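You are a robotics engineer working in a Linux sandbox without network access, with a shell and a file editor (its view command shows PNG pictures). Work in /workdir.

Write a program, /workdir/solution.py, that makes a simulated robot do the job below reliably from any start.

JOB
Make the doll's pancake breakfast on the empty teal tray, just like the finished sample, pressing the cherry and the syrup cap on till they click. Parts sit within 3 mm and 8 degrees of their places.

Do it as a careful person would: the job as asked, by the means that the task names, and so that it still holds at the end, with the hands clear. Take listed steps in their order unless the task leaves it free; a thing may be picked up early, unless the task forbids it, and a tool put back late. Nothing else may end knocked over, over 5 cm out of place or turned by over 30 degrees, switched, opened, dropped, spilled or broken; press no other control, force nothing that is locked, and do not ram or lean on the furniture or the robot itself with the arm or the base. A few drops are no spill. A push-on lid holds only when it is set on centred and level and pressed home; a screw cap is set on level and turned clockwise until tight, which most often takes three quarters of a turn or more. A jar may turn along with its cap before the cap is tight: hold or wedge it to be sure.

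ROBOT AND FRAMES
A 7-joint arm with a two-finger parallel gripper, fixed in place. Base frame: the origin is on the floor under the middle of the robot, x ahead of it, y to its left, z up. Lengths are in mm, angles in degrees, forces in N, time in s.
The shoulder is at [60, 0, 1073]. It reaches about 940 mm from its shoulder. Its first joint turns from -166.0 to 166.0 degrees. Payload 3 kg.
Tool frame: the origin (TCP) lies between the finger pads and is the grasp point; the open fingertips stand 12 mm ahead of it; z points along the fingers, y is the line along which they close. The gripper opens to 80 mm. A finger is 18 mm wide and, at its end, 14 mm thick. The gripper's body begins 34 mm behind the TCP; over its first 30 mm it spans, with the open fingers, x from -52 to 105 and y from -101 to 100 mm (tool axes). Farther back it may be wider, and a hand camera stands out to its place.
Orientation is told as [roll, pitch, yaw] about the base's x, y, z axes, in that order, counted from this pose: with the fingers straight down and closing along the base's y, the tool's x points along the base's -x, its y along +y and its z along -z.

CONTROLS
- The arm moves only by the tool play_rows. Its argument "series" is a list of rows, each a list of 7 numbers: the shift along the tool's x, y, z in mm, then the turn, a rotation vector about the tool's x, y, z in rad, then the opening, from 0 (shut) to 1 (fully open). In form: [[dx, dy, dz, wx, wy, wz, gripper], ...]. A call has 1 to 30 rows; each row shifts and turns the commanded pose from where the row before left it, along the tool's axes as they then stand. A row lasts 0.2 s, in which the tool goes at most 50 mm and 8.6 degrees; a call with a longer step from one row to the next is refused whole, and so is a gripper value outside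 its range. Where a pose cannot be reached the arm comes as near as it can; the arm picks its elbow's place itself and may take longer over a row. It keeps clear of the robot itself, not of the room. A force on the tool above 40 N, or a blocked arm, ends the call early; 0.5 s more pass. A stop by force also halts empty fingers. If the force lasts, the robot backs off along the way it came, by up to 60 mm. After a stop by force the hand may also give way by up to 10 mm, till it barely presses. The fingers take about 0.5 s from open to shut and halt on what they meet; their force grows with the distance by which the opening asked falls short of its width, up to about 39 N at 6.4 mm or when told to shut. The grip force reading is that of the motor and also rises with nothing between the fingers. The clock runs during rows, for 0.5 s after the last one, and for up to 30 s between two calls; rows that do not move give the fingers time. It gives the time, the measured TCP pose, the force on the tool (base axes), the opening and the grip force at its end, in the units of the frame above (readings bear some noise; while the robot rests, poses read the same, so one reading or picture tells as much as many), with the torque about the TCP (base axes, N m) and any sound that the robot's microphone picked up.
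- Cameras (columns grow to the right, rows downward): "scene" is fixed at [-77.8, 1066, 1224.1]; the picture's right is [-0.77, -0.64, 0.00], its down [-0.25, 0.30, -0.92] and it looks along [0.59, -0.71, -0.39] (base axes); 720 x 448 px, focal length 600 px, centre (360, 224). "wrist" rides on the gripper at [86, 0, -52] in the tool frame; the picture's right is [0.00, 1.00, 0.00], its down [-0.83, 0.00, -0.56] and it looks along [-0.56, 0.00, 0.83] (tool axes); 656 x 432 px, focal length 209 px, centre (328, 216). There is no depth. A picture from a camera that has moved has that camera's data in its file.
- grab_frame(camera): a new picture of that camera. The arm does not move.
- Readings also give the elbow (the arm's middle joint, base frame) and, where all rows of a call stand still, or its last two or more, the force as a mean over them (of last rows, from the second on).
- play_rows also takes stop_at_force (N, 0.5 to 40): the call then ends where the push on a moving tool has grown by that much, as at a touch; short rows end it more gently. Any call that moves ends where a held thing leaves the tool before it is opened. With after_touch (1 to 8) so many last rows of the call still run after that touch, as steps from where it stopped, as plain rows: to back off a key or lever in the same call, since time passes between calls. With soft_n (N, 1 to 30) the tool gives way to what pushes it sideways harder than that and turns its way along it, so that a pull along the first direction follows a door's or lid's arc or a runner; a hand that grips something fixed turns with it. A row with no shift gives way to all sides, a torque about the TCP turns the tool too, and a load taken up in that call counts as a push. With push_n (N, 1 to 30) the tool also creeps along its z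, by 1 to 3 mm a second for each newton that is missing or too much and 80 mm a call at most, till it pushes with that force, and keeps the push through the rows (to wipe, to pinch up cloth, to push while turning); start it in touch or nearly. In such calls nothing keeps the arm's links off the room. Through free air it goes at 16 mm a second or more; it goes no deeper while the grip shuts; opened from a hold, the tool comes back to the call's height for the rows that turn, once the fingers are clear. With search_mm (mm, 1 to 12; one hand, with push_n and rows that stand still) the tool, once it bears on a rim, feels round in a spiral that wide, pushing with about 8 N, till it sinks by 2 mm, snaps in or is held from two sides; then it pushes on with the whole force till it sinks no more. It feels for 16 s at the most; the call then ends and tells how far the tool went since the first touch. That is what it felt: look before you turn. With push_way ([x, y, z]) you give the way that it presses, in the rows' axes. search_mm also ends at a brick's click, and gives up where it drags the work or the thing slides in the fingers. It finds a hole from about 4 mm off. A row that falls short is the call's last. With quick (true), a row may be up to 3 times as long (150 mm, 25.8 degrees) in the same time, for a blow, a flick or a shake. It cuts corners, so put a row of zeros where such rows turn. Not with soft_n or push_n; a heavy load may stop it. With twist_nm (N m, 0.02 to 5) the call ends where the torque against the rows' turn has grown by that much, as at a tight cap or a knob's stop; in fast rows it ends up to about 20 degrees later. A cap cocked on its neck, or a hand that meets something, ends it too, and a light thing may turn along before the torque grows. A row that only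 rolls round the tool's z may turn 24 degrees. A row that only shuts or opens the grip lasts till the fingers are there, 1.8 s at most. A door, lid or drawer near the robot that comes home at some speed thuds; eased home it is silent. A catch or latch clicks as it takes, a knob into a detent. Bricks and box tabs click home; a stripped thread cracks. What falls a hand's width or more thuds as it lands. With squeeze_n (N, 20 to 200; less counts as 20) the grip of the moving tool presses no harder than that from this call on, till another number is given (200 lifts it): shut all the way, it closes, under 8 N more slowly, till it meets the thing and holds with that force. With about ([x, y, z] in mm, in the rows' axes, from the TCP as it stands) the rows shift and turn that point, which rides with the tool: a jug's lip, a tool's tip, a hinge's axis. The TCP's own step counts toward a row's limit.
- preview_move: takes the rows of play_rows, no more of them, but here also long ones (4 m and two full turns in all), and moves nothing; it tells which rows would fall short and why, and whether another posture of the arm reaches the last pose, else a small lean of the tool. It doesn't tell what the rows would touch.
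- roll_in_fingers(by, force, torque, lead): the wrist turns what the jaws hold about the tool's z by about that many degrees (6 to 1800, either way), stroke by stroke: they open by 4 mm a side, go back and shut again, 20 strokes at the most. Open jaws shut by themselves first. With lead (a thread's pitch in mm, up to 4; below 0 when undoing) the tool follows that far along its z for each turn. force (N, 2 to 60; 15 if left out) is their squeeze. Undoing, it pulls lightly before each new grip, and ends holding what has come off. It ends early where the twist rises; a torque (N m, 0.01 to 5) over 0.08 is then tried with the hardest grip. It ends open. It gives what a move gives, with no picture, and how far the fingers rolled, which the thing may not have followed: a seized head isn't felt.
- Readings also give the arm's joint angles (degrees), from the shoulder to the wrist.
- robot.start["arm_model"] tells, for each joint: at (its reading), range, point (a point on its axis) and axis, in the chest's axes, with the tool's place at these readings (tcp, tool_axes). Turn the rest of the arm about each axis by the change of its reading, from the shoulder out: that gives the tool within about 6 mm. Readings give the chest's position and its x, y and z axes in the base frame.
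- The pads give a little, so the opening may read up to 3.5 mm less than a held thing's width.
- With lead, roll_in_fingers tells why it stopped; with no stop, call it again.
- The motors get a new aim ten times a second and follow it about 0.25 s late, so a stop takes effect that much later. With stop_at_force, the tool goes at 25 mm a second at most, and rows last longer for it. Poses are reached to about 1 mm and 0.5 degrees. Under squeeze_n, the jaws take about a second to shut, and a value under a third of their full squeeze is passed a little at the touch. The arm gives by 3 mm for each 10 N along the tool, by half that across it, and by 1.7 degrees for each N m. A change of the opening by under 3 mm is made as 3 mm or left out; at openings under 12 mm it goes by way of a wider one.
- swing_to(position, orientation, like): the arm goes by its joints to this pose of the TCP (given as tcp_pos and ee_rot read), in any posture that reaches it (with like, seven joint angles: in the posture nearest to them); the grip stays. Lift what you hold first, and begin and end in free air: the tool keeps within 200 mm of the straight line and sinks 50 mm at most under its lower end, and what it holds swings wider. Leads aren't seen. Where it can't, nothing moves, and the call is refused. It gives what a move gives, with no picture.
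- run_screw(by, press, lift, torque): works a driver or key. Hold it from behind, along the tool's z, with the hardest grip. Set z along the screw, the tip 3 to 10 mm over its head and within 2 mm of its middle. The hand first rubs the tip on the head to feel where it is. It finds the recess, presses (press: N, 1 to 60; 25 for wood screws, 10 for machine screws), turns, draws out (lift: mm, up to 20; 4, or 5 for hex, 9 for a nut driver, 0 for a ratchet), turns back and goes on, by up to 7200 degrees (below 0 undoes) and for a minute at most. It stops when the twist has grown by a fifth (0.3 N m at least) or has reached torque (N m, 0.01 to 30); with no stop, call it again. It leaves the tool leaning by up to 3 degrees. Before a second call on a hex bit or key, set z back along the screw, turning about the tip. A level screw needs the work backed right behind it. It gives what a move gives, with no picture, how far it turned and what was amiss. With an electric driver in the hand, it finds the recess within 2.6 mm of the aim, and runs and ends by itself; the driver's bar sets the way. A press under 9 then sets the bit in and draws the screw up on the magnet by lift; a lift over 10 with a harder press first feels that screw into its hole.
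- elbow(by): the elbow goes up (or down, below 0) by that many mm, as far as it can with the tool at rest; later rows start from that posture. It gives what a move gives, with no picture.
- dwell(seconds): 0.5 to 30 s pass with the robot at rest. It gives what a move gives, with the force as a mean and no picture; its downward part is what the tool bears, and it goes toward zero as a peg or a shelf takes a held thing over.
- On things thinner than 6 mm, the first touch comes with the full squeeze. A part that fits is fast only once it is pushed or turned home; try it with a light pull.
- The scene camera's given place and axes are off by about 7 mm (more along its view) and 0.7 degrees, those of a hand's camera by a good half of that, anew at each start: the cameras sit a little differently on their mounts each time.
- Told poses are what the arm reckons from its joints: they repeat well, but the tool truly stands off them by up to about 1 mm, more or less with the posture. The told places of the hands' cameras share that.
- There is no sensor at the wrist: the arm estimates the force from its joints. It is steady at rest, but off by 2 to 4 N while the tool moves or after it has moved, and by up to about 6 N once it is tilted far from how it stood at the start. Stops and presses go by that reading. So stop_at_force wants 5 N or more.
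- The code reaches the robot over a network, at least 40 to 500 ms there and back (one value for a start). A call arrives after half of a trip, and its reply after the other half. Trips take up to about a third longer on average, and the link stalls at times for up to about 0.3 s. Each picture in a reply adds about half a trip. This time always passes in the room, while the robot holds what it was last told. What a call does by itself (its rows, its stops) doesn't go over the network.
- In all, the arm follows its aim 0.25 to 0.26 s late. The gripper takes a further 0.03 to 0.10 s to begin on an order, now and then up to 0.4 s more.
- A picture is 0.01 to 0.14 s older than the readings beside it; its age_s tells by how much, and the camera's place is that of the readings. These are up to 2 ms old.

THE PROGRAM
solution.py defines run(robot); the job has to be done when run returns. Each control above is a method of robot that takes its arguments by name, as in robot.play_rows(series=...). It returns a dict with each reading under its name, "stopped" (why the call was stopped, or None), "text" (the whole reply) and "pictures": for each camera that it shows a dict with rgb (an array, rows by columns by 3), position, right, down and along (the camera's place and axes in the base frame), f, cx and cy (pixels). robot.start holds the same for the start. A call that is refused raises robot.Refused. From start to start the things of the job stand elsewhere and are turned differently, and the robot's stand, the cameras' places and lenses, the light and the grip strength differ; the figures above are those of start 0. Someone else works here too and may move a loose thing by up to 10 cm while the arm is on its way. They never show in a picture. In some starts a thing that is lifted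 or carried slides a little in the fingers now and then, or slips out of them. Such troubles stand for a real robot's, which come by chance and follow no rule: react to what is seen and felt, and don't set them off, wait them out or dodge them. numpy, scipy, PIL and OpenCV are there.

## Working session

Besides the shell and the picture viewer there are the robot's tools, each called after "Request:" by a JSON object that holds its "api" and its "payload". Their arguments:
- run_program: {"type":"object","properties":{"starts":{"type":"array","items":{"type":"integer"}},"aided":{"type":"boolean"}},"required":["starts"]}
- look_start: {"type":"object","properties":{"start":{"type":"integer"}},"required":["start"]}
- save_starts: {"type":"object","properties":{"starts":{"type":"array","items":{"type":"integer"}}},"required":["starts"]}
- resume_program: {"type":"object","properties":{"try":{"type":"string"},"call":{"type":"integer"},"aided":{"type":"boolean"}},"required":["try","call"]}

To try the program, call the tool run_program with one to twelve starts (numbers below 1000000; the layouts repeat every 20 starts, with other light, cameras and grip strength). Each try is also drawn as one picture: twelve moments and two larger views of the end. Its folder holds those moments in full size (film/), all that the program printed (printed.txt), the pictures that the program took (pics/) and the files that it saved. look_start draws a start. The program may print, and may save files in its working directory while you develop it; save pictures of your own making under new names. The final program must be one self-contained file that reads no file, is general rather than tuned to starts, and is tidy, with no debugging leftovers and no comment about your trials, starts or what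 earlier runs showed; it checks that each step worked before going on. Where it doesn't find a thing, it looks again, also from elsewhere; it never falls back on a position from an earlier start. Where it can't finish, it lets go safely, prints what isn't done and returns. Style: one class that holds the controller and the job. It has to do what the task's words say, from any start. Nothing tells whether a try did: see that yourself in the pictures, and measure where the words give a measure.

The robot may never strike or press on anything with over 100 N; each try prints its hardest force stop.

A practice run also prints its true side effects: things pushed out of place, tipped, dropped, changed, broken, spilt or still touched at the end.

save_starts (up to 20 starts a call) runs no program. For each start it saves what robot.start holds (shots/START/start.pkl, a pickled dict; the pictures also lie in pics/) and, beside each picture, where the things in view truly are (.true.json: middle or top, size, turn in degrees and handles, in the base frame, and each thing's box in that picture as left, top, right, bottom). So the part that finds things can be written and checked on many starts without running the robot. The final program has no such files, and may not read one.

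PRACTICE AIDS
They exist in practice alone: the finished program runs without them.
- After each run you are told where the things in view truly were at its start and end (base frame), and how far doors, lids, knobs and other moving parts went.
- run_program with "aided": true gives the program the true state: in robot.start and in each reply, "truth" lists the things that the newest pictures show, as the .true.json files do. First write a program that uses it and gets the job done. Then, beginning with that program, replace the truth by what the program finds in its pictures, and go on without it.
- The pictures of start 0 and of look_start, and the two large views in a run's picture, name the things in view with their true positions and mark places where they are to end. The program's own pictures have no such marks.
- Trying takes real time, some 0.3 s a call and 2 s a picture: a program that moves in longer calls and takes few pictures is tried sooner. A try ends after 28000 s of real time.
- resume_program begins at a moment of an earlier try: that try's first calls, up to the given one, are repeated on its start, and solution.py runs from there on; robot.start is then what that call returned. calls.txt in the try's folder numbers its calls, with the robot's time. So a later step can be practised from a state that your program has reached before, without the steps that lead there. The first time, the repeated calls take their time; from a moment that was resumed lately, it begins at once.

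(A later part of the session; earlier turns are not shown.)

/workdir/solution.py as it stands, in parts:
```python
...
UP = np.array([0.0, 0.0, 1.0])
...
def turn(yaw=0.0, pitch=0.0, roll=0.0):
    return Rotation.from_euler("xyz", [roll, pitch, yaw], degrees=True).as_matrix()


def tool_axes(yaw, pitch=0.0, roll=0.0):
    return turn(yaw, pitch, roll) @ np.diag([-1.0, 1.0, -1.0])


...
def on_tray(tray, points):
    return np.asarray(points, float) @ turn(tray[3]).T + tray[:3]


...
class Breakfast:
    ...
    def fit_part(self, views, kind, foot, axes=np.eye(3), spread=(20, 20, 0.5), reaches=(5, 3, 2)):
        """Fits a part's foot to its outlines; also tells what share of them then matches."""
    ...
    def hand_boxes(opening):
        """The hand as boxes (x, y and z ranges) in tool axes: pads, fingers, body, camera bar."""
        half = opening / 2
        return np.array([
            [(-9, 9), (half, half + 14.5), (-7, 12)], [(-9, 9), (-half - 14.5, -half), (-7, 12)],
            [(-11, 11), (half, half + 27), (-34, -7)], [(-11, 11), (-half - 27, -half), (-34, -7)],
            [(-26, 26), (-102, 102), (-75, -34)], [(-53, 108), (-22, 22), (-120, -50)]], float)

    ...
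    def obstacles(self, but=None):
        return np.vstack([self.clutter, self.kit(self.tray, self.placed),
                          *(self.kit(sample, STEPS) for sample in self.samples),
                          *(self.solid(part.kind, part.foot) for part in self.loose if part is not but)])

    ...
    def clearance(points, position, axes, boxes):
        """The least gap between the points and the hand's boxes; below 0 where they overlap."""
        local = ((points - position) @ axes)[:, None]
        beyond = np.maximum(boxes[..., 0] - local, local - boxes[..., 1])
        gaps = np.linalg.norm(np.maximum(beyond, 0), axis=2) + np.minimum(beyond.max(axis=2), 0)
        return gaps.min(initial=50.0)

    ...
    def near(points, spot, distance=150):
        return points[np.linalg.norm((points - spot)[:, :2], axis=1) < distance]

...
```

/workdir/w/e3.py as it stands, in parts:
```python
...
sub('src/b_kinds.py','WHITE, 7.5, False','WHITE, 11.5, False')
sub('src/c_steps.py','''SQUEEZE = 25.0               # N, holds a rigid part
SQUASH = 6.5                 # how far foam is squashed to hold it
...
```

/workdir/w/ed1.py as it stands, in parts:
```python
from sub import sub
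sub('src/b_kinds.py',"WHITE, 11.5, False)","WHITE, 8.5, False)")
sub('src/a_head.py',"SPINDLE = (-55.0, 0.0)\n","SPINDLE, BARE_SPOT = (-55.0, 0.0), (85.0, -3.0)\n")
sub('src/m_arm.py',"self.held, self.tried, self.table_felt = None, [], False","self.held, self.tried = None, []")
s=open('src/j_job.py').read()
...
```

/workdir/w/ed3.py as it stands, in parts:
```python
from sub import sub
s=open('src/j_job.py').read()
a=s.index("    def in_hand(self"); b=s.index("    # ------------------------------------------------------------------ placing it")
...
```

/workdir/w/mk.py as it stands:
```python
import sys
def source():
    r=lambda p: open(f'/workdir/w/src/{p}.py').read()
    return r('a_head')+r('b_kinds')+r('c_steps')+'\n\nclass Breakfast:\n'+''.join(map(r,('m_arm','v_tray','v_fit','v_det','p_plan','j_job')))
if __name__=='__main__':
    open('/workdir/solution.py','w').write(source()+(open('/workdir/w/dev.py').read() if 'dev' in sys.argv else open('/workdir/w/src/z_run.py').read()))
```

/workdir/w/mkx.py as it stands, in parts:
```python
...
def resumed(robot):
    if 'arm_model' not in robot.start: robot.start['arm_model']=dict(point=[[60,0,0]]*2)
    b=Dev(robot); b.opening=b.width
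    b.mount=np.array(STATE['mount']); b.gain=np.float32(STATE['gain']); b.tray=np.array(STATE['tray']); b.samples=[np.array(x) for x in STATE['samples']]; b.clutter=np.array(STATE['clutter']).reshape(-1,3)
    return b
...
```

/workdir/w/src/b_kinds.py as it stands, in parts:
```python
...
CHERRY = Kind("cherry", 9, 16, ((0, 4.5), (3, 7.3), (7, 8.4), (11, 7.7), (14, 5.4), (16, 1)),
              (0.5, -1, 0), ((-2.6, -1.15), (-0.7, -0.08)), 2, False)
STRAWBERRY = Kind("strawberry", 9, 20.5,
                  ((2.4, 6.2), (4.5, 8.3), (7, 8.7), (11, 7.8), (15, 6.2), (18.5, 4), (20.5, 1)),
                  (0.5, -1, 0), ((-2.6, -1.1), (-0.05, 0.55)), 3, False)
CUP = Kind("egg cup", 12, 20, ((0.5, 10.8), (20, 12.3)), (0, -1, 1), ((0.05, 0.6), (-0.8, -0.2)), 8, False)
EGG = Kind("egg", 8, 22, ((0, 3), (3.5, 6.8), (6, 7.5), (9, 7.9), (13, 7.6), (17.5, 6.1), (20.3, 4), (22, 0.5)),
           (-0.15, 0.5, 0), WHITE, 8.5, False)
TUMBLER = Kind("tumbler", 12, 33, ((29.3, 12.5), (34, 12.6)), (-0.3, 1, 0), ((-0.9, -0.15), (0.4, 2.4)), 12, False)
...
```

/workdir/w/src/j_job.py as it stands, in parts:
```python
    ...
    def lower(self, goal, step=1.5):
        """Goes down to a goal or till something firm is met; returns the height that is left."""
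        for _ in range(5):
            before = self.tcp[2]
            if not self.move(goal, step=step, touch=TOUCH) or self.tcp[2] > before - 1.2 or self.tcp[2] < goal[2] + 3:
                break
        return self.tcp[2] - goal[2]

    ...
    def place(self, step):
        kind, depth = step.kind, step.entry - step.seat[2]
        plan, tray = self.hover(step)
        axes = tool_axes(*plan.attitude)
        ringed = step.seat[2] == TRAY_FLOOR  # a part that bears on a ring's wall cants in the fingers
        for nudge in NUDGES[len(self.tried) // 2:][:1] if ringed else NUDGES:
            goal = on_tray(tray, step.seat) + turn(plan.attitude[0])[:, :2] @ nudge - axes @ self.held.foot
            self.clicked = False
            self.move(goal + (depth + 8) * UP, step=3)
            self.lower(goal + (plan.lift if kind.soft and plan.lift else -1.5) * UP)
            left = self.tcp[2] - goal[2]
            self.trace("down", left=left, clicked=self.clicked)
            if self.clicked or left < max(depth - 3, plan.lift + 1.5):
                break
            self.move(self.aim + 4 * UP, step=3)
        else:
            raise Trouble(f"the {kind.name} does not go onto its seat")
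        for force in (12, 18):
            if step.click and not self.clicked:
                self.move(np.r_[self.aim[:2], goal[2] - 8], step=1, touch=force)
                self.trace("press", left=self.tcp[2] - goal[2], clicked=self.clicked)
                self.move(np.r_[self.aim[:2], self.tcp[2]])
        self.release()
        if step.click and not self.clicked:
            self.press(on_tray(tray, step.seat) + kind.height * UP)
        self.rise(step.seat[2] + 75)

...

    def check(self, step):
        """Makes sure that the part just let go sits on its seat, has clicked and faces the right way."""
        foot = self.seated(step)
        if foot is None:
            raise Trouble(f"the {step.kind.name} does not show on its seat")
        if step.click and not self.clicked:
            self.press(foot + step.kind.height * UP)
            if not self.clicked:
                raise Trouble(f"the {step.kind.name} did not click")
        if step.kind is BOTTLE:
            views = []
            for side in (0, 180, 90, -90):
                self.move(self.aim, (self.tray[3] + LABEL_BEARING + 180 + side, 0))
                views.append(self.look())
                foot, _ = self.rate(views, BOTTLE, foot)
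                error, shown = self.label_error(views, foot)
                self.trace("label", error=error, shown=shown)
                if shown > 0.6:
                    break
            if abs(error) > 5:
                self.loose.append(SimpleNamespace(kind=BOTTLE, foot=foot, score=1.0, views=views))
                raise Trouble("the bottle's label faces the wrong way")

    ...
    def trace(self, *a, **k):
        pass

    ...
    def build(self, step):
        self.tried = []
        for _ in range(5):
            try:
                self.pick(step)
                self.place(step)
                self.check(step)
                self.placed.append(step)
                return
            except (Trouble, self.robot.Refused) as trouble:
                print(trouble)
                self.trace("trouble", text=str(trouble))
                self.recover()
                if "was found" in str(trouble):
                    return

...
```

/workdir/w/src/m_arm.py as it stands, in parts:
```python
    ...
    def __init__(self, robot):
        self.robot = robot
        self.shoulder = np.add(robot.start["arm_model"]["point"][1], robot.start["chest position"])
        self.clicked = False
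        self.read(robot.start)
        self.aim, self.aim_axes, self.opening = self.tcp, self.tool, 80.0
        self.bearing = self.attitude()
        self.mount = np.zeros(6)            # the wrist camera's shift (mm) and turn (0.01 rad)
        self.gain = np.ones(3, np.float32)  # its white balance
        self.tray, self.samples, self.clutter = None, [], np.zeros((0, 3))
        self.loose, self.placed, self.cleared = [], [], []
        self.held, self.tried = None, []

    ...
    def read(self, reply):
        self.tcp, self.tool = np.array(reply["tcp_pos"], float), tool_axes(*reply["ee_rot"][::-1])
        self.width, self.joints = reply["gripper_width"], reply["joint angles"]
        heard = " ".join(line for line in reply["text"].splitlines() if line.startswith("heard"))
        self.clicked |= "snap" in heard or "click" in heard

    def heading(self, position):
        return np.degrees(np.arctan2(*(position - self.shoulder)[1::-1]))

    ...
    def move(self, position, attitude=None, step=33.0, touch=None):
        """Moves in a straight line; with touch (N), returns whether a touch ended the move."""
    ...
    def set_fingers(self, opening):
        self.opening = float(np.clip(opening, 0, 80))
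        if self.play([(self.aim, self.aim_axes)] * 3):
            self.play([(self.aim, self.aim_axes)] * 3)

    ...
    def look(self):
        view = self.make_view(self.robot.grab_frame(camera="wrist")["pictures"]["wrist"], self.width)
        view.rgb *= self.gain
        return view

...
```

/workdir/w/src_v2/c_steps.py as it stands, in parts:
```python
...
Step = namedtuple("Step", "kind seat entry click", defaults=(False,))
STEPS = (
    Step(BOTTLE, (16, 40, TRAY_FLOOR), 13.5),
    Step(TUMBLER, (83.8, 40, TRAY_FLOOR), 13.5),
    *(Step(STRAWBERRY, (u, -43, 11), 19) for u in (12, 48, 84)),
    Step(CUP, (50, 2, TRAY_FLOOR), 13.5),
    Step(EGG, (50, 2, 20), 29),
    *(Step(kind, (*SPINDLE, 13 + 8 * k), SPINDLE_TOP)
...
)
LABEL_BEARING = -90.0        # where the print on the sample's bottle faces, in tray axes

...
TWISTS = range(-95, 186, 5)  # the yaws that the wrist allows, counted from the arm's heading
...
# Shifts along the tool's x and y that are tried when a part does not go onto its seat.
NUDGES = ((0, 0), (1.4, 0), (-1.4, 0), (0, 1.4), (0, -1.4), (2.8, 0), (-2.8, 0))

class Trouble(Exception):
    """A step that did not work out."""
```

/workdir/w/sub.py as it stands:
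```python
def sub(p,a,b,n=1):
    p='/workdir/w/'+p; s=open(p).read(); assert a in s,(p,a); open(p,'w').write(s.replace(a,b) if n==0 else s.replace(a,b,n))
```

```bash
cd /workdir/w; cat src/v_tray.py; cat dev.py; cat u17.py; cat mkx.py; cat x6.py; cat off2.py
```

```text
    # ------------------------------------------------------------------ pictures

    def make_view(self, picture, opening=None):
        """A picture with its camera; opening is that of the fingers, for the wrist camera."""
        left, _, right = np.linalg.svd(np.array([picture[k] for k in ("right", "down", "along")]).T)
        view = SimpleNamespace(
            rgb=picture["rgb"].astype(np.float32), f=picture["f"],
            centre=np.array([picture["cx"], picture["cy"]]) - 0.5,
            told=(np.array(picture["position"], float), left @ right),
            mounted=opening is not None, free=np.ones(picture["rgb"].shape[:2], np.uint8))
        view.free[:2] = view.free[-2:] = view.free[:, :2] = view.free[:, -2:] = 0
        if view.mounted:
            for box in self.hand_boxes(opening)[:5]:
                corners = np.array(np.meshgrid(*box)).reshape(3, -1).T @ self.tool.T + self.tcp
                hull = cv2.convexHull(np.int32(self.project(view, corners)))
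                cv2.fillConvexPoly(view.free, hull, 0)
        return view

    def camera(self, view, mount=None):
        """Place and axes of a view's camera, corrected for how it sits on its mount."""
        place, axes = view.told
        if not view.mounted:
            return place, axes
        mount = self.mount if mount is None else mount
        return place + axes @ mount[:3], axes @ Rotation.from_rotvec(mount[3:] / 100).as_matrix()

    def project(self, view, points, mount=None):
        place, axes = self.camera(view, mount)
        local = (points - place) @ axes
        return view.centre + view.f * local[..., :2] / np.maximum(local[..., 2:], 10.0)

    def unproject(self, view, pixels, z):
        """Where the rays through these pixels meet the level z."""
        place, axes = self.camera(view)
        pixels = np.reshape(pixels, (-1, 2))
        rays = np.c_[(pixels - view.centre) / view.f, np.ones(len(pixels))] @ axes.T
        return place + rays * (z - place[2]) / np.minimum(rays[:, 2:], -0.05)

    @staticmethod
    def sample(image, pixels, how=cv2.INTER_CUBIC):
        return cv2.remap(image, np.float32(pixels), None, how, borderMode=cv2.BORDER_REPLICATE)

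    def visible(self, view, pixels):
        return self.sample(view.free, pixels[None], cv2.INTER_NEAREST)[0] > 0

    def edges(self, view, channel, pixels, normals, reach, order=1, sign=-1, blur=1.0):
        """Seeks the strongest edge or line along each normal: its offset and strength."""
        steps = np.arange(-reach - 4, reach + 4.01, 0.25)
        grid = pixels[:, None] + steps[:, None] * normals[:, None]
        along = (normals[:, ::-1] * [1, -1])[:, None]
        profile = sum(self.sample(view.rgb, grid + k * along) for k in (-1, 0, 1)) / 3
        slopes = gaussian_filter1d(profile, 4 * blur, axis=1, order=order) * (4 * blur) ** order
        answer = np.linalg.norm(slopes, axis=2) if channel is None else sign * slopes @ channel
        peak = answer[:, 16:-16].argmax(axis=1) + 16
        before, top, after = (answer[np.arange(len(peak)), peak + k] for k in (-1, 0, 1))
        is_peak = (top > before) & (top >= after)
        shift = 0.5 * (before - after) / np.minimum(before - 2 * top + after, -1e-6)
        return steps[peak] + 0.25 * shift * is_peak, top * is_peak

    # ------------------------------------------------------------------ the trays

    def tray_guesses(self, view, table=None):
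        """The teal trays in a view, the emptiest first: how full each is and its rough pose."""
        red, green, blue = cv2.GaussianBlur(view.rgb, (0, 0), 1.0).transpose(2, 0, 1)
        teal = (green > 1.1 * red + 6) & (blue > red + 4) & (blue < 1.25 * green)
        warm = (red > 1.7 * blue + 10) & (red > 1.05 * green)
        outlines, _ = cv2.findContours(
            cv2.morphologyEx(np.uint8(teal), cv2.MORPH_CLOSE, np.ones((5, 5))),
            cv2.RETR_EXTERNAL, cv2.CHAIN_APPROX_SIMPLE)
        place, guesses = self.camera(view)[0], []
        for hull in map(cv2.convexHull, outlines):
            if cv2.contourArea(hull) < 1000:
                continue
            flat = self.unproject(view, hull, place[2] - 100)
            centre, size, yaw = cv2.minAreaRect(np.float32(flat[:, :2]))
            scale = np.sqrt(TRAY_SIZE.prod() / np.prod(size))
            centre = place + scale * (np.r_[centre, place[2] - 100] - place)
            tray = np.r_[centre - RIM_TOP * UP, yaw + 90 * (size[0] < size[1])]
            if not (1.25 < max(size) / min(size) < 2.3 and 80 < 100 * scale < 700):
                continue
            if table is not None and abs(tray[2] - table) > 0.12 * (place[2] - table):
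                continue
            inside = cv2.fillConvexPoly(np.zeros_like(view.free), hull, 1) > 0
            spots = [self.project(view, on_tray(tray, circle(u, 0, 20, 13, 24)[0])) for u in (-55, 55)]
            near, far = (self.sample(np.float32(teal), spot[None]).mean() for spot in spots)
            tray[3] += 180 * (near > far)
            guesses.append((warm[inside].mean(), tray))
        return sorted(guesses, key=lambda guess: guess[0])

    def tray_edges(self, view, tray, mount, reach):
        """The tray's marks found in a view: their points, pixels and normals."""
        place, found = self.camera(view)[0], []
        for mark in TRAY_MARKS:
            points, outward = on_tray(tray, mark.points), mark.normals @ turn(tray[3]).T
            pixels = self.project(view, points, mount)
            along = self.project(view, points + 0.1 * np.cross(UP, outward), mount) - pixels
            normals = along[:, ::-1] * [-1, 1] / (np.linalg.norm(along, axis=1)[:, None] + 1e-9)
            offsets, strengths = self.edges(view, (1, -1, 0), pixels, normals, reach, *mark[2:])
            good = (strengths > 1.5) & self.visible(view, pixels)
            if mark.order == 1:
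                good &= ((place - points) * outward).sum(axis=1) < 0
            found.append(np.c_[mark.points, pixels + offsets[:, None] * normals, normals][good])
        return np.split(np.vstack(found), [3, 5], axis=1)

    def tray_errors(self, view, tray, mount, found):
        points, pixels, normals = found
        return ((self.project(view, on_tray(tray, points), mount) - pixels) * normals).sum(axis=1)

    def fit_tray(self, view, tray, reaches=(5, 3, 2), z_spread=1.0):
        """Fits the tray's pose to one view; also tells how many of its marks then match."""
        guess, spread = np.array(tray), np.array([20, 20, z_spread, 5])
        for reach in reaches:
            found = self.tray_edges(view, tray, self.mount, reach)
            tray = tray + least_squares(lambda change: np.r_[
                softened(self.tray_errors(view, tray + change, self.mount, found), reach / 5),
                (tray + change - guess) / spread], np.zeros(4), max_nfev=15).x
        found = self.tray_edges(view, tray, self.mount, 4)
        return tray, int((np.abs(self.tray_errors(view, tray, self.mount, found)) < 0.7).sum())

    def fit_mount(self, views, tray):
        """Fits the camera's seat on its mount and the tray's pose to several views."""
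        spread = np.r_[[30, 30, 30, 10], [5] * 3, [1.5] * 3, np.tile([0.15] * 3 + [0.05] * 3, len(views))]
        values = np.zeros(len(spread))

        def mounts(values):
            return values[4:10] + values[10:].reshape(-1, 6)

        for reach in (12, 9, 6, 4, 3, 2):
            found = [self.tray_edges(view, tray + values[:4], mount, reach)
                     for view, mount in zip(views, mounts(values))]
            values = least_squares(lambda trial: np.concatenate([trial / spread] + [
                softened(self.tray_errors(view, tray + trial[:4], mount, edges), reach / 6)
                for view, mount, edges in zip(views, mounts(trial), found)]), values, max_nfev=12).x
        return values[4:10], tray + values[:4]

    def seek_tray(self, view, table=None):
        """Fits each tray that a view shows: (how full it is, its pose, the marks that match)."""
        found = []
        for fullness, guess in self.tray_guesses(view, table):
            guess[2] = guess[2] if table is None else table
            fits = [self.fit_tray(view, np.r_[on_tray(guess, (u, 0, 0)), guess[3]], (12, 8, 5, 3, 2),
                                  20 if table is None else 1) for u in (0, -18, 18)]
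            found.append((fullness, *max(fits, key=lambda fit: fit[1])))
        return found

    def tray_places(self):
        """Places worth a look for the tray: what the first pictures show, then all round."""
        pictures = self.robot.start["pictures"]
        guesses = (self.tray_guesses(self.make_view(pictures["scene"]))
                   + self.tray_guesses(self.make_view(pictures["wrist"], self.width)))
        return ([tray[:3] for _, tray in sorted(guesses, key=lambda guess: guess[0])]
                + [self.shoulder + 520 * turn(heading)[:, 0] for heading in (40, 0, -40, 80, -80)])

    def find_tray(self):
        """Finds the empty tray. Two views must agree on it, since one tells its height only by its size."""
        height, seen = self.tcp[2] + 75, []
        for place in self.tray_places():
            for aside in ((-140, 0), (-90, 130), (-90, -130)):
                spot = np.r_[(place + turn(self.heading(place))[:, :2] @ aside)[:2], height]
                trays = [tray for fullness, tray, marks in self.seek_tray(self.look_from(spot, [(self.heading(spot), 5)]))
                         if fullness < 0.05 and marks > 90]
                for tray in trays:
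                    agreed = any(np.linalg.norm(on_tray(tray, (*SPINDLE, 0)) - on_tray(other, (*SPINDLE, 0))) < 20
                                 for other in seen)
                    if agreed and self.calibrate(tray):
                        return
                seen += trays
        raise Trouble("the empty teal tray was not found")

    def follow_tray(self):
        """Finds the tray again after it has been moved."""
        self.rise(TRAVEL + 30)
        for aside in ((0, -70), (0, 30), (-90, -40), (90, -40)):
            fits = [(marks, tray) for _, tray, marks in
                    self.seek_tray(self.look_down(on_tray(self.tray, (*aside, 0)), 250), self.tray[2])
                    if marks > 60 and all(np.linalg.norm(tray[:2] - sample[:2]) > 100 for sample in self.samples)]
            if fits:
                tray = max(fits, key=lambda fit: fit[0])[1]
                self.tray = np.r_[tray[:2], self.tray[2], tray[3]]
                return
        raise Trouble("the tray is lost from sight")

    def calibrate(self, tray):
        """Measures on the tray how the wrist camera sits and how it sees white."""
        views = []
        for twist, pitch in ((0, 25), (-80, 0), (0, 0), (90, 0), (180, 0), (180, 25)):
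            attitude = (self.heading(tray[:3]) + twist, pitch)
            self.move(self.within_reach(tray[:3] + (TRAVEL + 5) * UP, tool_axes(*attitude)), attitude)
            views.append(self.look())
        self.mount, tray = self.fit_mount(views, tray)
        if np.median([self.fit_tray(view, tray)[1] for view in views]) < 150:
            self.mount = np.zeros(6)
            return False
        plate = on_tray(tray, circle(*SPINDLE, 30, 13, 40)[0])
        whites = [self.sample(view.rgb, self.project(view, plate)[None])[0] for view in views]
        self.tray, self.gain = tray, np.float32(200 / np.median(np.vstack(whites), axis=0))
        return True

    def feel_height(self):
        """Touches the tray's floor with the shut fingertips and corrects the height that the camera told."""
        spot = on_tray(self.tray, (*BARE_SPOT, TRAY_FLOOR + 12.45))
        yaw = min(self.tray[3] + np.array([0, 180]), key=lambda yaw: abs(self.twist(spot, yaw) - 45))
        self.opening = 0.0
        self.move(np.r_[spot[:2], self.tray[2] + TRAVEL], (yaw, 0))
        self.move(spot + 10 * UP)
        touched = self.move(spot - 4 * UP, step=0.7, touch=5)
        error = self.tcp[2] - spot[2]
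        self.trace("felt", error=error, touched=touched)
        self.rise()
        if touched and abs(error) < 3:
            self.mount[:3] += error * np.array([0, 0.56, -0.83])
            self.tray[2] += error


import pickle, time
NAMES={'large foam pancake':LARGE,'medium foam pancake':MEDIUM,'small foam pancake':SMALL,'foam cream swirl':CREAM,'toy strawberry':STRAWBERRY,'doll egg cup':CUP,'toy egg':EGG,'toy juice tumbler':TUMBLER,'toy syrup bottle':BOTTLE,'toy cherry':CHERRY}
class Spy:
    def __init__(s,r): s.r=r; s.start=r.start; s.Refused=r.Refused; s.truth=r.start.get('truth',[]); s.n=0; s.pics=0; s.calls=open('moves.txt','w'); s.owner=None; s.clock=0
    def __getattr__(s,k):
        def f(**kw):
            o=getattr(s.r,k)(**kw); s.n+=1; s.truth=o.get('truth',s.truth); s.pics+=k=='grab_frame'; s.clock=o.get('clock',s.clock)
            if k!='grab_frame':
                print(s.n,len(kw.get('series',[])),kw.get('stop_at_force'),o['clock'],o['tcp_pos'],o['ee_rot'],o['ft_force'],o['gripper_width'],o['finger_force'],'q',o['joint angles'][2],k if k!='play_rows' else '',o['stopped'],[l for l in o['text'].split('\n') if l.startswith('out of')] or '',[l for l in o['text'].split('\n') if l.startswith('heard')],s.owner.inhand_truth(o) if s.owner else '',file=s.calls,flush=True)
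            return o
        return f
def fmt(x):
    if isinstance(x,np.ndarray): return str(np.round(x,1).tolist()).replace(' ','')
    if isinstance(x,(float,np.floating)): return f'{x:.2f}'
    if isinstance(x,Step): return x.kind.name
    if isinstance(x,Kind): return x.name
    if isinstance(x,(tuple,list)): return '('+','.join(map(fmt,x))+')'
    if isinstance(x,SimpleNamespace): return '{'+' '.join(f'{k}={fmt(v)}' for k,v in vars(x).items())+'}'
    return str(x)
class Dev(Breakfast):
    def __init__(s,robot):
        s.out=open('trace.txt','w'); s.views=[]; super().__init__(Spy(robot)); s.robot.owner=s
    def trace(s,tag,**k):
        if 'tray' in k: k['tray']=k['tray']-s.tray
        print(f'[{s.robot.n} p{s.robot.pics} t{s.robot.clock:.0f}]',tag,' '.join(f'{a}={fmt(b)}' for a,b in k.items()),file=s.out,flush=True)
    def inhand_truth(s,o):
        if not s.held: return ''
        p=np.array(o['tcp_pos']); R=tool_axes(*o['ee_rot'][::-1])
        T=[t for t in s.robot.truth if NAMES.get(t['name']) is s.held.kind]
        if not T: return ''
        t=min(T,key=lambda t:np.linalg.norm(t['centre']-p))
        return f"| {s.held.kind.name} {fmt((t['centre']-p)@R)} tilt {t['tilt']} yaw {t['yaw']}"
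    def label_error(s,views,foot):
        e=super().label_error(views,foot); T=[t for t in s.robot.truth if 'bottle' in t['name']]
        s.trace('labelfit',n=len(views),e=e,true=T and wrapped(s.tray[3]-T[0]['yaw'])); return e
    def look(s):
        v=super().look(); s.views.append(dict(n=s.robot.n,told=v.told,tcp=s.tcp,tool=s.tool,width=s.width,held=s.held and dict(vars(s.held),kind=s.held.kind.name),truth=s.robot.truth)); return v
    def find_tray(s):
        super().find_tray(); s.trace('tray',pose=s.tray,mount=s.mount,gain=s.gain)
    def survey(s,*a,**k):
        t=time.process_time(); super().survey(*a,**k)
        s.trace('survey',cpu=time.process_time()-t,n=len(s.loose),samples=[np.r_[in_tray(s.tray,x[:3])[:2],x[3]-s.tray[3]] for x in s.samples],clutter=len(s.clutter),loose=[(p.kind.name[:8],round(float(p.score),2),in_tray(s.tray,p.foot)[:2].round().astype(int)) for p in s.loose])
    def plan_grasp(s,part,*a,**k):
        p=super().plan_grasp(part,*a,**k); s.trace('grasp',kind=part.kind,at=part.foot,score=part.score,room=p.room,att=p.attitude); return p
    def pick(s,*a,**k):
        super().pick(*a,**k); s.trace('picked',yaw=s.held.yaw,foot=s.held.foot,w=s.width)
    def judge(s):
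        s.look_down(on_tray(s.tray,(0,-60,0)),260); T=s.robot.truth
        tr=[t for t in T if 'tray' in t['name']]
        if not tr: return
        tray=np.r_[tr[0]['centre'][:2],760,tr[0]['yaw']]; bad=[]; worst=0
        for st in STEPS:
            c=[t for t in T if NAMES.get(t['name']) is st.kind]
            if st.kind is CAP: continue
            if not c: bad.append(st.kind.name+' unseen'); continue
            want=np.add(st.seat,[0,0,st.kind.height/2]); t=min(c,key=lambda t:np.linalg.norm(in_tray(tray,t['centre'])-want)); off=in_tray(tray,t['centre'])-want
            s.trace('judge',kind=st.kind,off=off,tilt=t['tilt'],yaw=wrapped(t['yaw']-tray[3]))
            worst=max(worst,np.linalg.norm(off))
            if np.linalg.norm(off)>2.6 or t['tilt']>5 or (st.kind is BOTTLE and abs(wrapped(t['yaw']-tray[3]))>7): bad.append(f"{st.kind.name[:8]} {np.linalg.norm(off):.0f} t{t['tilt']}"+(f" yaw {wrapped(t['yaw']-tray[3])}" if st.kind is BOTTLE else ''))
        print('JUDGE',bad,f'{worst:.1f} t={s.robot.clock:.0f} pics={s.robot.pics}')
    def run(s):
        try:
            super().run()
            if s.robot.truth: s.judge()
        finally:
            pickle.dump(dict(views=s.views,mount=s.mount,gain=s.gain,tray=s.tray,samples=s.samples,clutter=s.clutter,truth0=s.robot.start.get('truth')),open('log.pkl','wb'))
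def run(robot):
    Dev(robot).run()
from off2 import *
def postures(self, views, kind, foot, leans):
    heights, radii = np.transpose(kind.profile)
    waist = heights[radii.argmax()]; out=[]
    for lean in leans:
        for bearing in range(0, 360, 15) if lean else [0]:
            axes = turn(bearing, lean)
            offset = -waist * axes[:, 2] * [1, 1, 0] - min(heights * axes[2, 2] - radii * np.sin(np.radians(lean))) * UP*(lean>0)
            place, score = self.fit_part(views, kind, foot+offset, axes,(5,5,.3),(5,3,2))
            out.append((round(float(score),2),lean,bearing,(place-offset).round(1).tolist()))
    return sorted(out,reverse=True)
if __name__=='__main__':
    b,V,d=load('029_start2084'); seat=on_tray(b.tray,STEPS[6].seat)
    S=STRAWBERRY._replace(profile=((0,5),)+STRAWBERRY.profile,channel=None); E=EGG._replace(channel=None)
    for tag,ids,kind,foot,leans in (('up',[0,1,2,3],E,seat,(0,22,38)),('38@315',[4,5,6,7],E,seat,(0,22,38)),('40@135',[9,10,11,12],E,seat,(0,22,38)),
        ('egg107',[15,16,17,18],EGG,[675,187,760],(0,95)),('egg107',[15,16,17,18],E,[677,189,760],(0,95)),('str113',[20,21,22,23],S,[563,222,760],(0,109)),('str113',[20,21,22,23],S._replace(profile=STRAWBERRY.profile),[563,222,760],(0,109)),('str113',[20,21,22,23],STRAWBERRY,[563,222,760],(0,109))):
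        vs=[V(i) for i in ids]; t=time.time(); o=postures(b,vs,kind,np.array(foot,float),leans)
        print(tag,f'{time.time()-t:.1f}s',[x[:3] for x in o[:4]],o[0][3],'UP',[x[0] for x in o if x[1]==0],'opp',[x[:3] for x in o if abs(wrapped(x[2]-o[0][2]))>100][0])
    b,V,d=load('027_start2084'); seat=on_tray(b.tray,STEPS[6].seat)
    for k in range(0,40,8):
        o=postures(b,[V(i) for i in range(k,k+4)],E,seat,(0,22,38)); print([x[:3] for x in o[:3]])
"""python mkx.py RUN EXP.py : solution = source + dev + experiment, with the calibration of RUN inlined"""
import sys,pickle,numpy as np, mk
d=pickle.load(open(f'/workdir/runs/{sys.argv[1]}/log.pkl','rb'))
st={k:np.round(np.array(d[k],float),3).tolist() for k in ('mount','gain','tray','samples','clutter')}
open('/workdir/solution.py','w').write(mk.source()+open('dev.py').read()+f'''
STATE={st!r}
def resumed(robot):
    if 'arm_model' not in robot.start: robot.start['arm_model']=dict(point=[[60,0,0]]*2)
    b=Dev(robot); b.opening=b.width
    b.mount=np.array(STATE['mount']); b.gain=np.float32(STATE['gain']); b.tray=np.array(STATE['tray']); b.samples=[np.array(x) for x in STATE['samples']]; b.clutter=np.array(STATE['clutter']).reshape(-1,3)
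    return b
'''+open(sys.argv[2]).read())
def run(robot):
    b=resumed(robot); b.placed=list(STEPS[:7]); step=STEPS[6]; seat=on_tray(b.tray,step.seat); yaw=b.tray[3]
    def tell(tag,name,spot,ys):
        b.opening=26; n=len(b.views)
        for y in ys:
            b.move(np.r_[b.aim[:2],spot[2]+75]); b.move(spot+75*UP,(y,0)); b.look()
        t=min((t for t in b.robot.truth if t['name']==name),key=lambda t:np.linalg.norm(t['centre']-spot))
        print(tag,n,t['centre'],t['tilt'],end=' | '); return np.array(t['centre'])
    def grip(y,spot,tip=9.5):
        b.opening=26; p=spot+(tip+12)*UP
        b.move(np.r_[p[:2],b.aim[2]],(y,0)); b.move(p+20*UP); b.lower(p); b.set_fingers(0); return p
    c=seat+9*UP; Y=yaw+np.array([0,90,180,270])
    for y,lean in ((yaw,18),(yaw,30),(yaw+180,40)):
        p=grip(y,seat)
        b.move(p+7*UP,step=2)
        b.move(c+7*UP+turn(y,lean)@(12.5*UP),(y,lean),step=3)
        b.lower(b.aim-8*UP,1)
        b.set_fingers(24); b.move(b.aim+25*UP,step=8); b.move(b.aim+20*UP,(y,0)); tell(f'lean{lean}','toy egg',seat,Y)
        t=[t for t in b.robot.truth if t['name']=='toy egg'][0]['tilt']
        if t<5: continue
        p=grip(yaw+180,seat); lean=t*(1 if y==yaw else -1)
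        b.move(p+7*UP,step=2)
        b.move(c+7*UP+turn(yaw+180,lean)@(12.5*UP),(yaw+180,lean),step=3)
        b.lower(b.aim-8*UP,1)
        b.set_fingers(24); b.move(b.aim+25*UP,step=8); b.move(b.aim+20*UP,(yaw+180,0)); tell('fix','toy egg',seat,Y[2:3])
    for name,src,tip,spot in (('toy egg',seat,9.5,np.array([680.,190,760])),('toy strawberry',on_tray(b.tray,STEPS[4].seat),5.5,np.array([570.,220,760]))):
        b.rise(); p=grip(yaw,src,tip); b.rise(); h=b.heading(spot)+90
        b.move(spot+TRAVEL*UP,(h,0)); b.move(spot+40*UP,(h,53)); b.move(spot+19*UP,step=3); b.set_fingers(30); b.move(b.aim+50*UP,step=10); b.move(b.aim,(h,0)); b.robot.dwell(seconds=3); b.look()
        t=min((t for t in b.robot.truth if t['name']==name),key=lambda t:np.linalg.norm(t['centre']-spot))
        tell('lying',name,np.r_[t['centre'][:2],760],h+np.array([-90,-180,0,90]))
    pickle.dump(dict(views=b.views,mount=b.mount,gain=b.gain,tray=b.tray,samples=b.samples,clutter=b.clutter),open('log.pkl','wb'))
import numpy as np, pickle, cv2, time, glob, json
from PIL import Image
from mont import mont
import mk
G={}; exec(compile(mk.source(),'built','exec'),G); globals().update({k:v for k,v in G.items() if not k.startswith('__')})
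np.set_printoptions(precision=2,suppress=True,linewidth=170)
def load(r,gain=True):
    d=pickle.load(open(f'../runs/{r}/log.pkl','rb'))
    b=Breakfast.__new__(Breakfast); b.mount=d['mount']; b.tray=d['tray']; b.samples=d['samples']; b.clutter=d['clutter']; b.gain=d['gain']; b.loose=[]; b.placed={}; b.shoulder=np.array([60,0,1073.]); b.held=None
    files=sorted(f for f in glob.glob(f'../runs/{r}/pics/*wrist.png'))[-len(d['views']):]
    def V(i):
        m=d['views'][i]; b.tcp=m['tcp']; b.tool=m['tool']; b.width=m['width']; p,A=m['told']
        v=b.make_view(dict(rgb=np.array(Image.open(files[i]).convert('RGB')),position=p,right=A[:,0],down=A[:,1],along=A[:,2],f=208.7,cx=328,cy=216),m['width']); v.rgb*=b.gain; v.file=files[i]; v.meta=m
        return v
    return b,V,d
def crop(b,v,kind,foot,axes=np.eye(3),half=45,scale=3,dots=True,gamma=.7):
    P,px,n=b.outline(v,kind,foot,axes); c=px.mean(0).round().astype(int)
    im=cv2.getRectSubPix(v.rgb,(2*half+1,2*half+1),tuple(map(float,c))); im=np.uint8(255*np.clip(im/255,0,1)**gamma)
    im=cv2.resize(im,None,fx=scale,fy=scale,interpolation=cv2.INTER_CUBIC)
    if dots:
        for p in px[::2]: cv2.circle(im,tuple(((p-c+half+.5)*scale-.5).round().astype(int).tolist()),1,(0,255,0),-1)
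    return im
```

```bash
cd /workdir/w; rm -rf src_v3; cp -r src src_v3; cat > ed4.py <<'EOF'
from sub import sub
# deeper grips
sub('src/b_kinds.py',"(-0.7, -0.08)), 2, False)","(-0.7, -0.08)), 1.5, False)")
sub('src/b_kinds.py',"(-0.05, 0.55)), 3, False)","(-0.05, 0.55)), 1.5, False)")
sub('src/b_kinds.py',"WHITE, 8.5, False)","WHITE, 3, False)")
sub('src/c_steps.py',"Step(EGG, (50, 2, 20), 29)","Step(EGG, (50, 2, 20), 32)")
sub('src/c_steps.py',"LABEL_BEARING = -90.0 ","EGG_WAIST = 9.0              # height of the egg's widest ring, level with the rim of its cup\nLABEL_BEARING = -90.0 ")
# ringed nudges
sub('src/j_job.py',"""        for nudge in NUDGES[len(self.tried) // 2:][:1] if ringed else NUDGES:
""","""        for nudge in [NUDGES[max(0, self.misses - 1)] / 2] if ringed else NUDGES:
""")
sub('src/j_job.py',"""        else:
            raise Trouble(f"the {kind.name} does not go onto its seat")
""","""        else:
            self.misses += 1
            raise Trouble(f"the {kind.name} does not go onto its seat")
""")
sub('src/j_job.py',"""        self.tried = []
        for _ in range(5):
""","""        self.tried, self.misses = [], 0
        for _ in range(7):
""")
sub('src/m_arm.py',"self.held, self.tried = None, []","self.held, self.tried, self.misses = None, [], 0")
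sub('src/c_steps.py',"NUDGES = ((0, 0), (1.4, 0), (-1.4, 0), (0, 1.4), (0, -1.4), (2.8, 0), (-2.8, 0))","NUDGES = 1.4 * np.array([(0, 0), (1, 0), (-1, 0), (0, 1), (0, -1), (2, 0), (-2, 0)])")
# egg
sub('src/j_job.py','''    def check(self, step):
        """Makes sure that the part just let go sits on its seat, has clicked and faces the right way."""
''','''    def egg_posture(self, waist):
        """Looks at the egg from four sides: where its waist is, how far it leans and to which bearing."""
        views, fits = [], []
        for twist in sorted((-90, 0, 90, 180), reverse=bool(self.twist(waist, self.bearing[0]) > 45)):
            self.move(waist + 66 * UP, (self.heading(waist) + twist, 0))
            views.append(self.look())
        for lean, bearing in [(0, 0)] + [(lean, bearing) for lean in (22, 38) for bearing in range(0, 360, 15)]:
            axes = turn(bearing, lean)
            foot, share = self.fit_part(views, EGG._replace(channel=None), waist - EGG_WAIST * axes[:, 2],
                                        axes, (5, 5, 0.3))
            fits.append((share if lean else max(share + 0.05, 0.6), foot + EGG_WAIST * axes[:, 2], lean, bearing))
        self.trace("egg", up=fits[0][0], best=max(fits[1:], key=lambda fit: fit[0]))
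        return max(fits, key=lambda fit: fit[0])[1:]

    def right_egg(self, waist):
        """The egg may come to rest leaning in its cup; this takes it again and turns it upright."""
        self.opening = 26.0
        points, boxes = self.near(self.obstacles(), waist), self.hand_boxes(self.opening)[2:]
        for _ in range(4):
            waist, lean, bearing = self.egg_posture(waist)
            if not lean:
                return
            attitudes = [(yaw, way * pitch) for pitch in range(lean, 0, -4)
                         for yaw, way in ((bearing + 180, 1), (bearing, -1))
                         if TWISTS[0] <= self.twist(waist, yaw) <= TWISTS[-1] and 3 < self.clearance(
                             points, waist + turn(yaw, way * pitch) @ (12.5 * UP), tool_axes(yaw, way * pitch), boxes)]
            if not attitudes:
                break
            upright = (attitudes[0][0], 0)
            self.move(self.aim, upright)
            self.move(waist + 32 * UP)
            self.lower(waist + 12.5 * UP)
            self.set_fingers(0)
            self.move(self.aim + 7 * UP, step=2)
            self.move(waist + 7 * UP + turn(*attitudes[0]) @ (12.5 * UP), attitudes[0], step=3)
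            self.lower(self.aim - 8 * UP, 1)
            self.set_fingers(26)
            self.move(self.aim + 25 * UP, step=8)
            self.move(waist + 66 * UP, upright)
        raise Trouble("the egg leans in its cup")

    def check(self, step):
        """Makes sure that the part just let go sits on its seat, has clicked and faces the right way."""
        if step.kind is EGG:
            self.right_egg(on_tray(self.tray, step.seat) + EGG_WAIST * UP)
''')
EOF
python ed4.py; cat > x8.py <<'EOF'
def run(robot):
    b=resumed(robot); b.placed=list(STEPS[:6]); step=STEPS[6]; seat=on_tray(b.tray,step.seat); yaw=b.tray[3]
    def tilt():
        b.look(); t=[t for t in b.robot.truth if t['name']=='toy egg'][0]; return t['tilt'],t['centre']
    def grip(y,spot,tip=9.5):
        b.opening=26; p=spot+(tip+12)*UP
        b.move(np.r_[p[:2],b.aim[2]],(y,0)); b.move(p+20*UP); b.lower(p); b.set_fingers(0); return p
    c=seat+9*UP; h=b.heading(seat)
    b.check(step); print('plain',tilt())
    for y,lean in ((yaw,25),(yaw+180,38),(h+45,30),(h+90,35),(h-45,38),(h-90,28)):
        p=grip(y,seat)
        b.move(p+7*UP,step=2)
        b.move(c+7*UP+turn(y,lean)@(12.5*UP),(y,lean),step=3)
        b.lower(b.aim-8*UP,1)
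        b.set_fingers(24); b.move(b.aim+25*UP,step=8); b.move(b.aim+20*UP,(y,0))
        t0=tilt()
        try: b.check(step)
        except Trouble as e: print(e)
        print(round(y),lean,t0,'->',tilt())
EOF
python mkx.py 023_start2084 x8.py; python -c "import ast;ast.parse(open('/workdir/solution.py').read())"
```

```text
(no output)
```

Request:
{"api": "resume_program", "payload": {"try": "023_start2084", "call": 192, "aided": true}}

```text
start 2084: the program ran to its end; ended at 851 s after 237 calls; force stops 0; side effects: none; picture: runs/030_start2084/film.png
truly, at the start (base frame, mm): doll breakfast tray middle [382.0, 439.0, 799.0], turned -45.0 degrees; large foam pancake middle [300.0, 583.0, 764.0], turned -30.0 degrees; large foam pancake middle [619.0, 46.0, 764.0], turned 35.0 degrees; medium foam pancake middle [377.0, 229.0, 764.0], turned 138.0 degrees; medium foam pancake middle [213.0, 505.0, 764.0], turned 54.0 degrees; small foam pancake middle [517.0, 331.0, 764.0], turned -69.0 degrees; small foam pancake middle [446.0, 172.0, 764.0], turned 36.0 degrees; foam cream swirl middle [198.0, 384.0, 765.0], turned -79.0 degrees; toy strawberry middle [453.0, 271.0, 770.0], turned -35.0 degrees; toy strawberry middle [273.0, 309.0, 770.0], turned 145.0 degrees; toy strawberry middle [253.0, 409.0, 770.0], turned 52.0 degrees; doll egg cup middle [650.0, 258.0, 770.0], turned -177.0 degrees; toy egg middle [683.0, 182.0, 771.0], turned 34.0 degrees; toy juice tumbler middle [547.0, 203.0, 776.0], turned 3.0 degrees; toy syrup bottle middle [678.0, 92.0, 781.0], turned -76.0 degrees; toy cherry middle [145.0, 482.0, 768.0], turned -87.0 degrees
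truly, at the end (base frame, mm): doll breakfast tray middle [382.0, 439.0, 799.0], turned -45.0 degrees; large foam pancake middle [300.0, 583.0, 764.0], turned -30.0 degrees; large foam pancake middle [619.0, 46.0, 764.0], turned 35.0 degrees; medium foam pancake middle [377.0, 229.0, 764.0], turned 138.0 degrees; medium foam pancake middle [213.0, 505.0, 764.0], turned 54.0 degrees; small foam pancake middle [517.0, 331.0, 764.0], turned -69.0 degrees; small foam pancake middle [446.0, 172.0, 764.0], turned 36.0 degrees; foam cream swirl middle [198.0, 384.0, 765.0], turned -79.0 degrees; toy strawberry middle [360.0, 400.0, 781.0], turned 114.0 degrees; toy strawberry middle [385.0, 375.0, 781.0], turned -2.0 degrees; toy strawberry middle [412.0, 349.0, 781.0], turned -103.0 degrees; doll egg cup middle [419.0, 404.0, 779.0], turned 134.0 degrees; toy egg middle [419.0, 405.0, 791.0], turned -77.0 degrees; toy juice tumbler middle [470.0, 407.0, 785.0], turned -80.0 degrees; toy syrup bottle middle [422.0, 456.0, 790.0], turned -43.0 degrees; toy cherry middle [145.0, 482.0, 768.0], turned -87.0 degrees
plain (0, [419.0, 405.0, 791.0])
315 25 (25, [420.0, 404.0, 791.0]) -> (7, [419.0, 405.0, 791.0])
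495 38 (0, [420.0, 404.0, 791.0]) -> (0, [420.0, 404.0, 791.0])
94 30 (31, [419.0, 406.0, 791.0]) -> (0, [419.0, 405.0, 791.0])
139 35 (31, [417.0, 405.0, 791.0]) -> (0, [420.0, 405.0, 791.0])
4 38 (37, [421.0, 404.0, 791.0]) -> (0, [420.0, 404.0, 791.0])
-41 28 (33, [421.0, 403.0, 791.0]) -> (7, [419.0, 405.0, 791.0])
```

```bash
cd /workdir/runs/030_start2084; cat trace.txt; awk '{print}' moves.txt | sed -n 18,45p | cut -c1-200
```

```text
[8 p4 t381] egg up=0.80 best=(0.64,[417.8,406.8,788.7],22,300)
[9 p5 t381] check off=[-0.0,0.4,0.0] score=0.77 marks=149 clicked=False
[31 p11 t428] egg up=0.60 best=(0.83,[419.0,405.0,789.7],22,315)
[50 p15 t470] egg up=0.84 best=(0.65,[418.2,406.7,789.2],22,300)
[51 p16 t470] check off=[0.7,0.9,-0.0] score=0.90 marks=119 clicked=False
[72 p22 t519] egg up=0.78 best=(0.63,[421.0,403.8,788.6],22,165)
[73 p23 t519] check off=[1.9,0.4,-0.0] score=0.77 marks=121 clicked=False
[94 p29 t565] egg up=0.60 best=(0.83,[418.6,405.0,789.8],38,90)
[113 p33 t609] egg up=0.79 best=(0.60,[420.0,404.5,789.1],22,150)
[114 p34 t609] check off=[0.4,-0.0,0.0] score=0.71 marks=149 clicked=False
[135 p40 t652] egg up=0.60 best=(0.86,[418.5,404.5,789.8],38,150)
[154 p44 t688] egg up=0.81 best=(0.65,[419.1,406.1,788.9],22,300)
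[155 p45 t688] check off=[1.2,0.8,0.0] score=0.77 marks=149 clicked=False
[176 p51 t732] egg up=0.60 best=(0.86,[419.5,403.9,789.5],38,0)
[195 p55 t771] egg up=0.79 best=(0.62,[420.9,403.9,788.6],22,150)
[196 p56 t771] check off=[1.4,0.7,-0.0] score=0.75 marks=123 clicked=False
[217 p62 t809] egg up=0.60 best=(0.82,[419.7,404.2,789.8],38,330)
[235 p66 t848] egg up=0.84 best=(0.65,[417.3,404.7,789.3],22,15)
[236 p67 t848] check off=[0.9,0.4,-0.0] score=0.77 marks=124 clicked=False
26 14 None 419.5 [417.6, 405.8, 854.3] [-0.3, -0.2, 48.6] [2.6, -1.9, -0.7] 26.6 0.1 q -17.0  None  [] 
28 14 None 423.5 [417.5, 405.5, 854.5] [-0.3, 0.3, 138.4] [1.8, -1.7, -2.6] 26.6 0.0 q -1.6  None  [] 
30 14 None 427.5 [417.3, 405.3, 854.4] [0.0, 0.2, -131.6] [-0.4, -2.1, -1.6] 26.6 0.0 q 11.9  None  [] 
32 15 None 433.8 [417.6, 405.4, 854.4] [-0.1, -0.2, 135.0] [0.3, -1.6, -2.3] 26.6 0.0 q -3.1  None  [] 
33 2 None 434.9 [418.5, 405.3, 821.2] [-0.1, -0.2, 135.1] [1.2, 0.1, -1.8] 26.6 0.1 q -2.5  None  [] 
34 14 6.0 438.5 [418.6, 405.3, 801.8] [-0.1, -0.2, 135.1] [1.3, -0.3, -0.7] 26.6 0.1 q -2.1  None  [] 
35 3 None 440.7 [419.0, 404.9, 801.9] [0.0, 0.3, 135.0] [0.6, -0.4, -2.6] 13.7 21.4 q -2.5  None  [] 
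36 5 None 442.5 [419.1, 404.8, 808.5] [0.0, 0.3, 135.0] [1.7, 1.1, -3.0] 13.7 21.3 q -2.5  None  [] 
37 5 None 444.3 [415.7, 408.3, 808.0] [0.3, 21.9, 135.2] [0.2, 0.6, -2.1] 13.7 22.0 q -20.9  None  [] 
38 10 6.0 446.9 [415.5, 408.2, 803.8] [-0.2, 22.0, 134.9] [-0.1, -1.3, -0.3] 13.7 21.3 q -21.0  stopped in row 9: the force on the tool changed by as much as was asked; the commanded pose now lies on 
39 5 6.0 448.7 [415.8, 409.1, 803.6] [0.3, 21.9, 135.2] [0.4, -1.8, -0.1] 13.7 21.2 q -20.5  stopped in row 5: the force on the tool changed by as much as was asked; the commanded pose now lies on the
40 3 None 450.2 [415.8, 409.1, 803.6] [0.3, 21.9, 135.2] [0.7, -1.4, -1.2] 25.9 0.0 q -20.5  None  [] 
41 5 None 452.0 [415.6, 408.6, 828.0] [0.3, 21.9, 135.2] [1.4, 0.3, -1.6] 25.9 0.1 q -20.6  None  [] 
42 5 None 453.8 [419.1, 404.8, 855.7] [-0.2, -0.3, 134.8] [0.6, 1.8, -2.9] 25.9 0.1 q -6.4  None  [] 
43 15 None 457.6 [419.1, 405.0, 855.6] [0.2, 0.2, -131.5] [0.4, -1.7, -0.2] 25.9 0.0 q 9.5  None  [] 
45 14 None 461.6 [418.9, 405.6, 856.0] [-0.1, -0.1, 138.5] [-0.3, 0.6, -2.5] 25.9 0.0 q -4.7  None  [] 
47 14 None 465.6 [419.1, 404.9, 855.8] [0.1, -0.1, 48.5] [0.2, 0.5, -1.7] 25.9 0.1 q -21.4  None  [] 
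49 14 None 469.6 [418.8, 404.6, 855.9] [0.0, 0.2, -41.5] [1.7, -1.2, -0.7] 25.9 0.0 q -36.1  None  [] 
53 27 None 479.3 [419.3, 405.2, 855.7] [0.1, -0.1, 135.1] [-0.2, -1.3, -1.2] 25.9 0.1 q -7.1  None  [] 
54 3 None 480.7 [419.1, 405.7, 820.5] [0.1, 0.0, 135.1] [0.9, 0.2, -3.8] 25.9 0.0 q -6.0  None  [] 
55 15 6.0 484.5 [418.4, 405.4, 800.9] [0.1, 0.0, 135.1] [0.5, -0.5, -1.4] 25.9 0.0 q -5.3  None  [] 
56 3 None 490.6 [418.8, 405.2, 801.7] [0.1, 0.0, 135.1] [0.8, 0.0, -1.8] 16.6 19.5 q -5.4  None  [] 
57 5 None 492.5 [418.7, 405.6, 808.7] [0.1, 0.0, 135.1] [1.5, 1.6, -3.5] 12.9 3.9 q -5.4  None  [] 
58 7 None 494.2 [417.4, 408.1, 813.1] [-0.4, 15.5, 134.5] [1.0, 1.0, -0.2] 0.0 10.2 q -19.3  stopped in row 3: the held thing left the tool; the commanded pose is now the measured one  [] 
59 5 None 496.0 [411.8, 412.1, 807.3] [-0.3, 38.0, 134.9] [1.3, 2.5, 3.3] 0.0 10.2 q -29.5  None  [] 
60 10 6.0 497.7 [412.2, 411.9, 807.3] [-0.2, 38.1, 134.9] [1.7, 0.4, 1.1] 0.0 10.0 q -29.4  stopped in row 4: the force on the tool changed by as much as was asked; the commanded pose now lies on the 
61 3 None 499.3 [412.1, 411.2, 806.4] [-0.2, 38.1, 134.9] [2.5, -0.2, -1.4] 24.1 0.1 q -29.4  None  [] 
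62 5 None 501.0 [412.4, 411.1, 831.8] [0.5, 37.9, 135.3] [1.6, 1.3, -3.1] 24.1 0.1 q -29.6  None  [] 
```

```bash
cd /workdir/w; cat > ed5.py <<'EOF'
from sub import sub
sub('src/j_job.py','''            self.move(waist + 7 * UP + turn(*attitudes[0]) @ (12.5 * UP), attitudes[0], step=3)
            self.lower(self.aim - 8 * UP, 1)
''','''            if self.width > 1.7 * EGG.radius - 1:
                self.move(waist + 7 * UP + turn(*attitudes[0]) @ (12.5 * UP), attitudes[0], step=3)
            self.lower(self.aim - 7.5 * UP, 1)
''')
sub('src/j_job.py','''if self.width > 1.7 * EGG.radius - 1:''','''if self.width > EGG.radius:''')
EOF
python ed5.py; python mk.py dev; python -c "import ast;ast.parse(open('/workdir/solution.py').read())"
```

```text
(no output)
```

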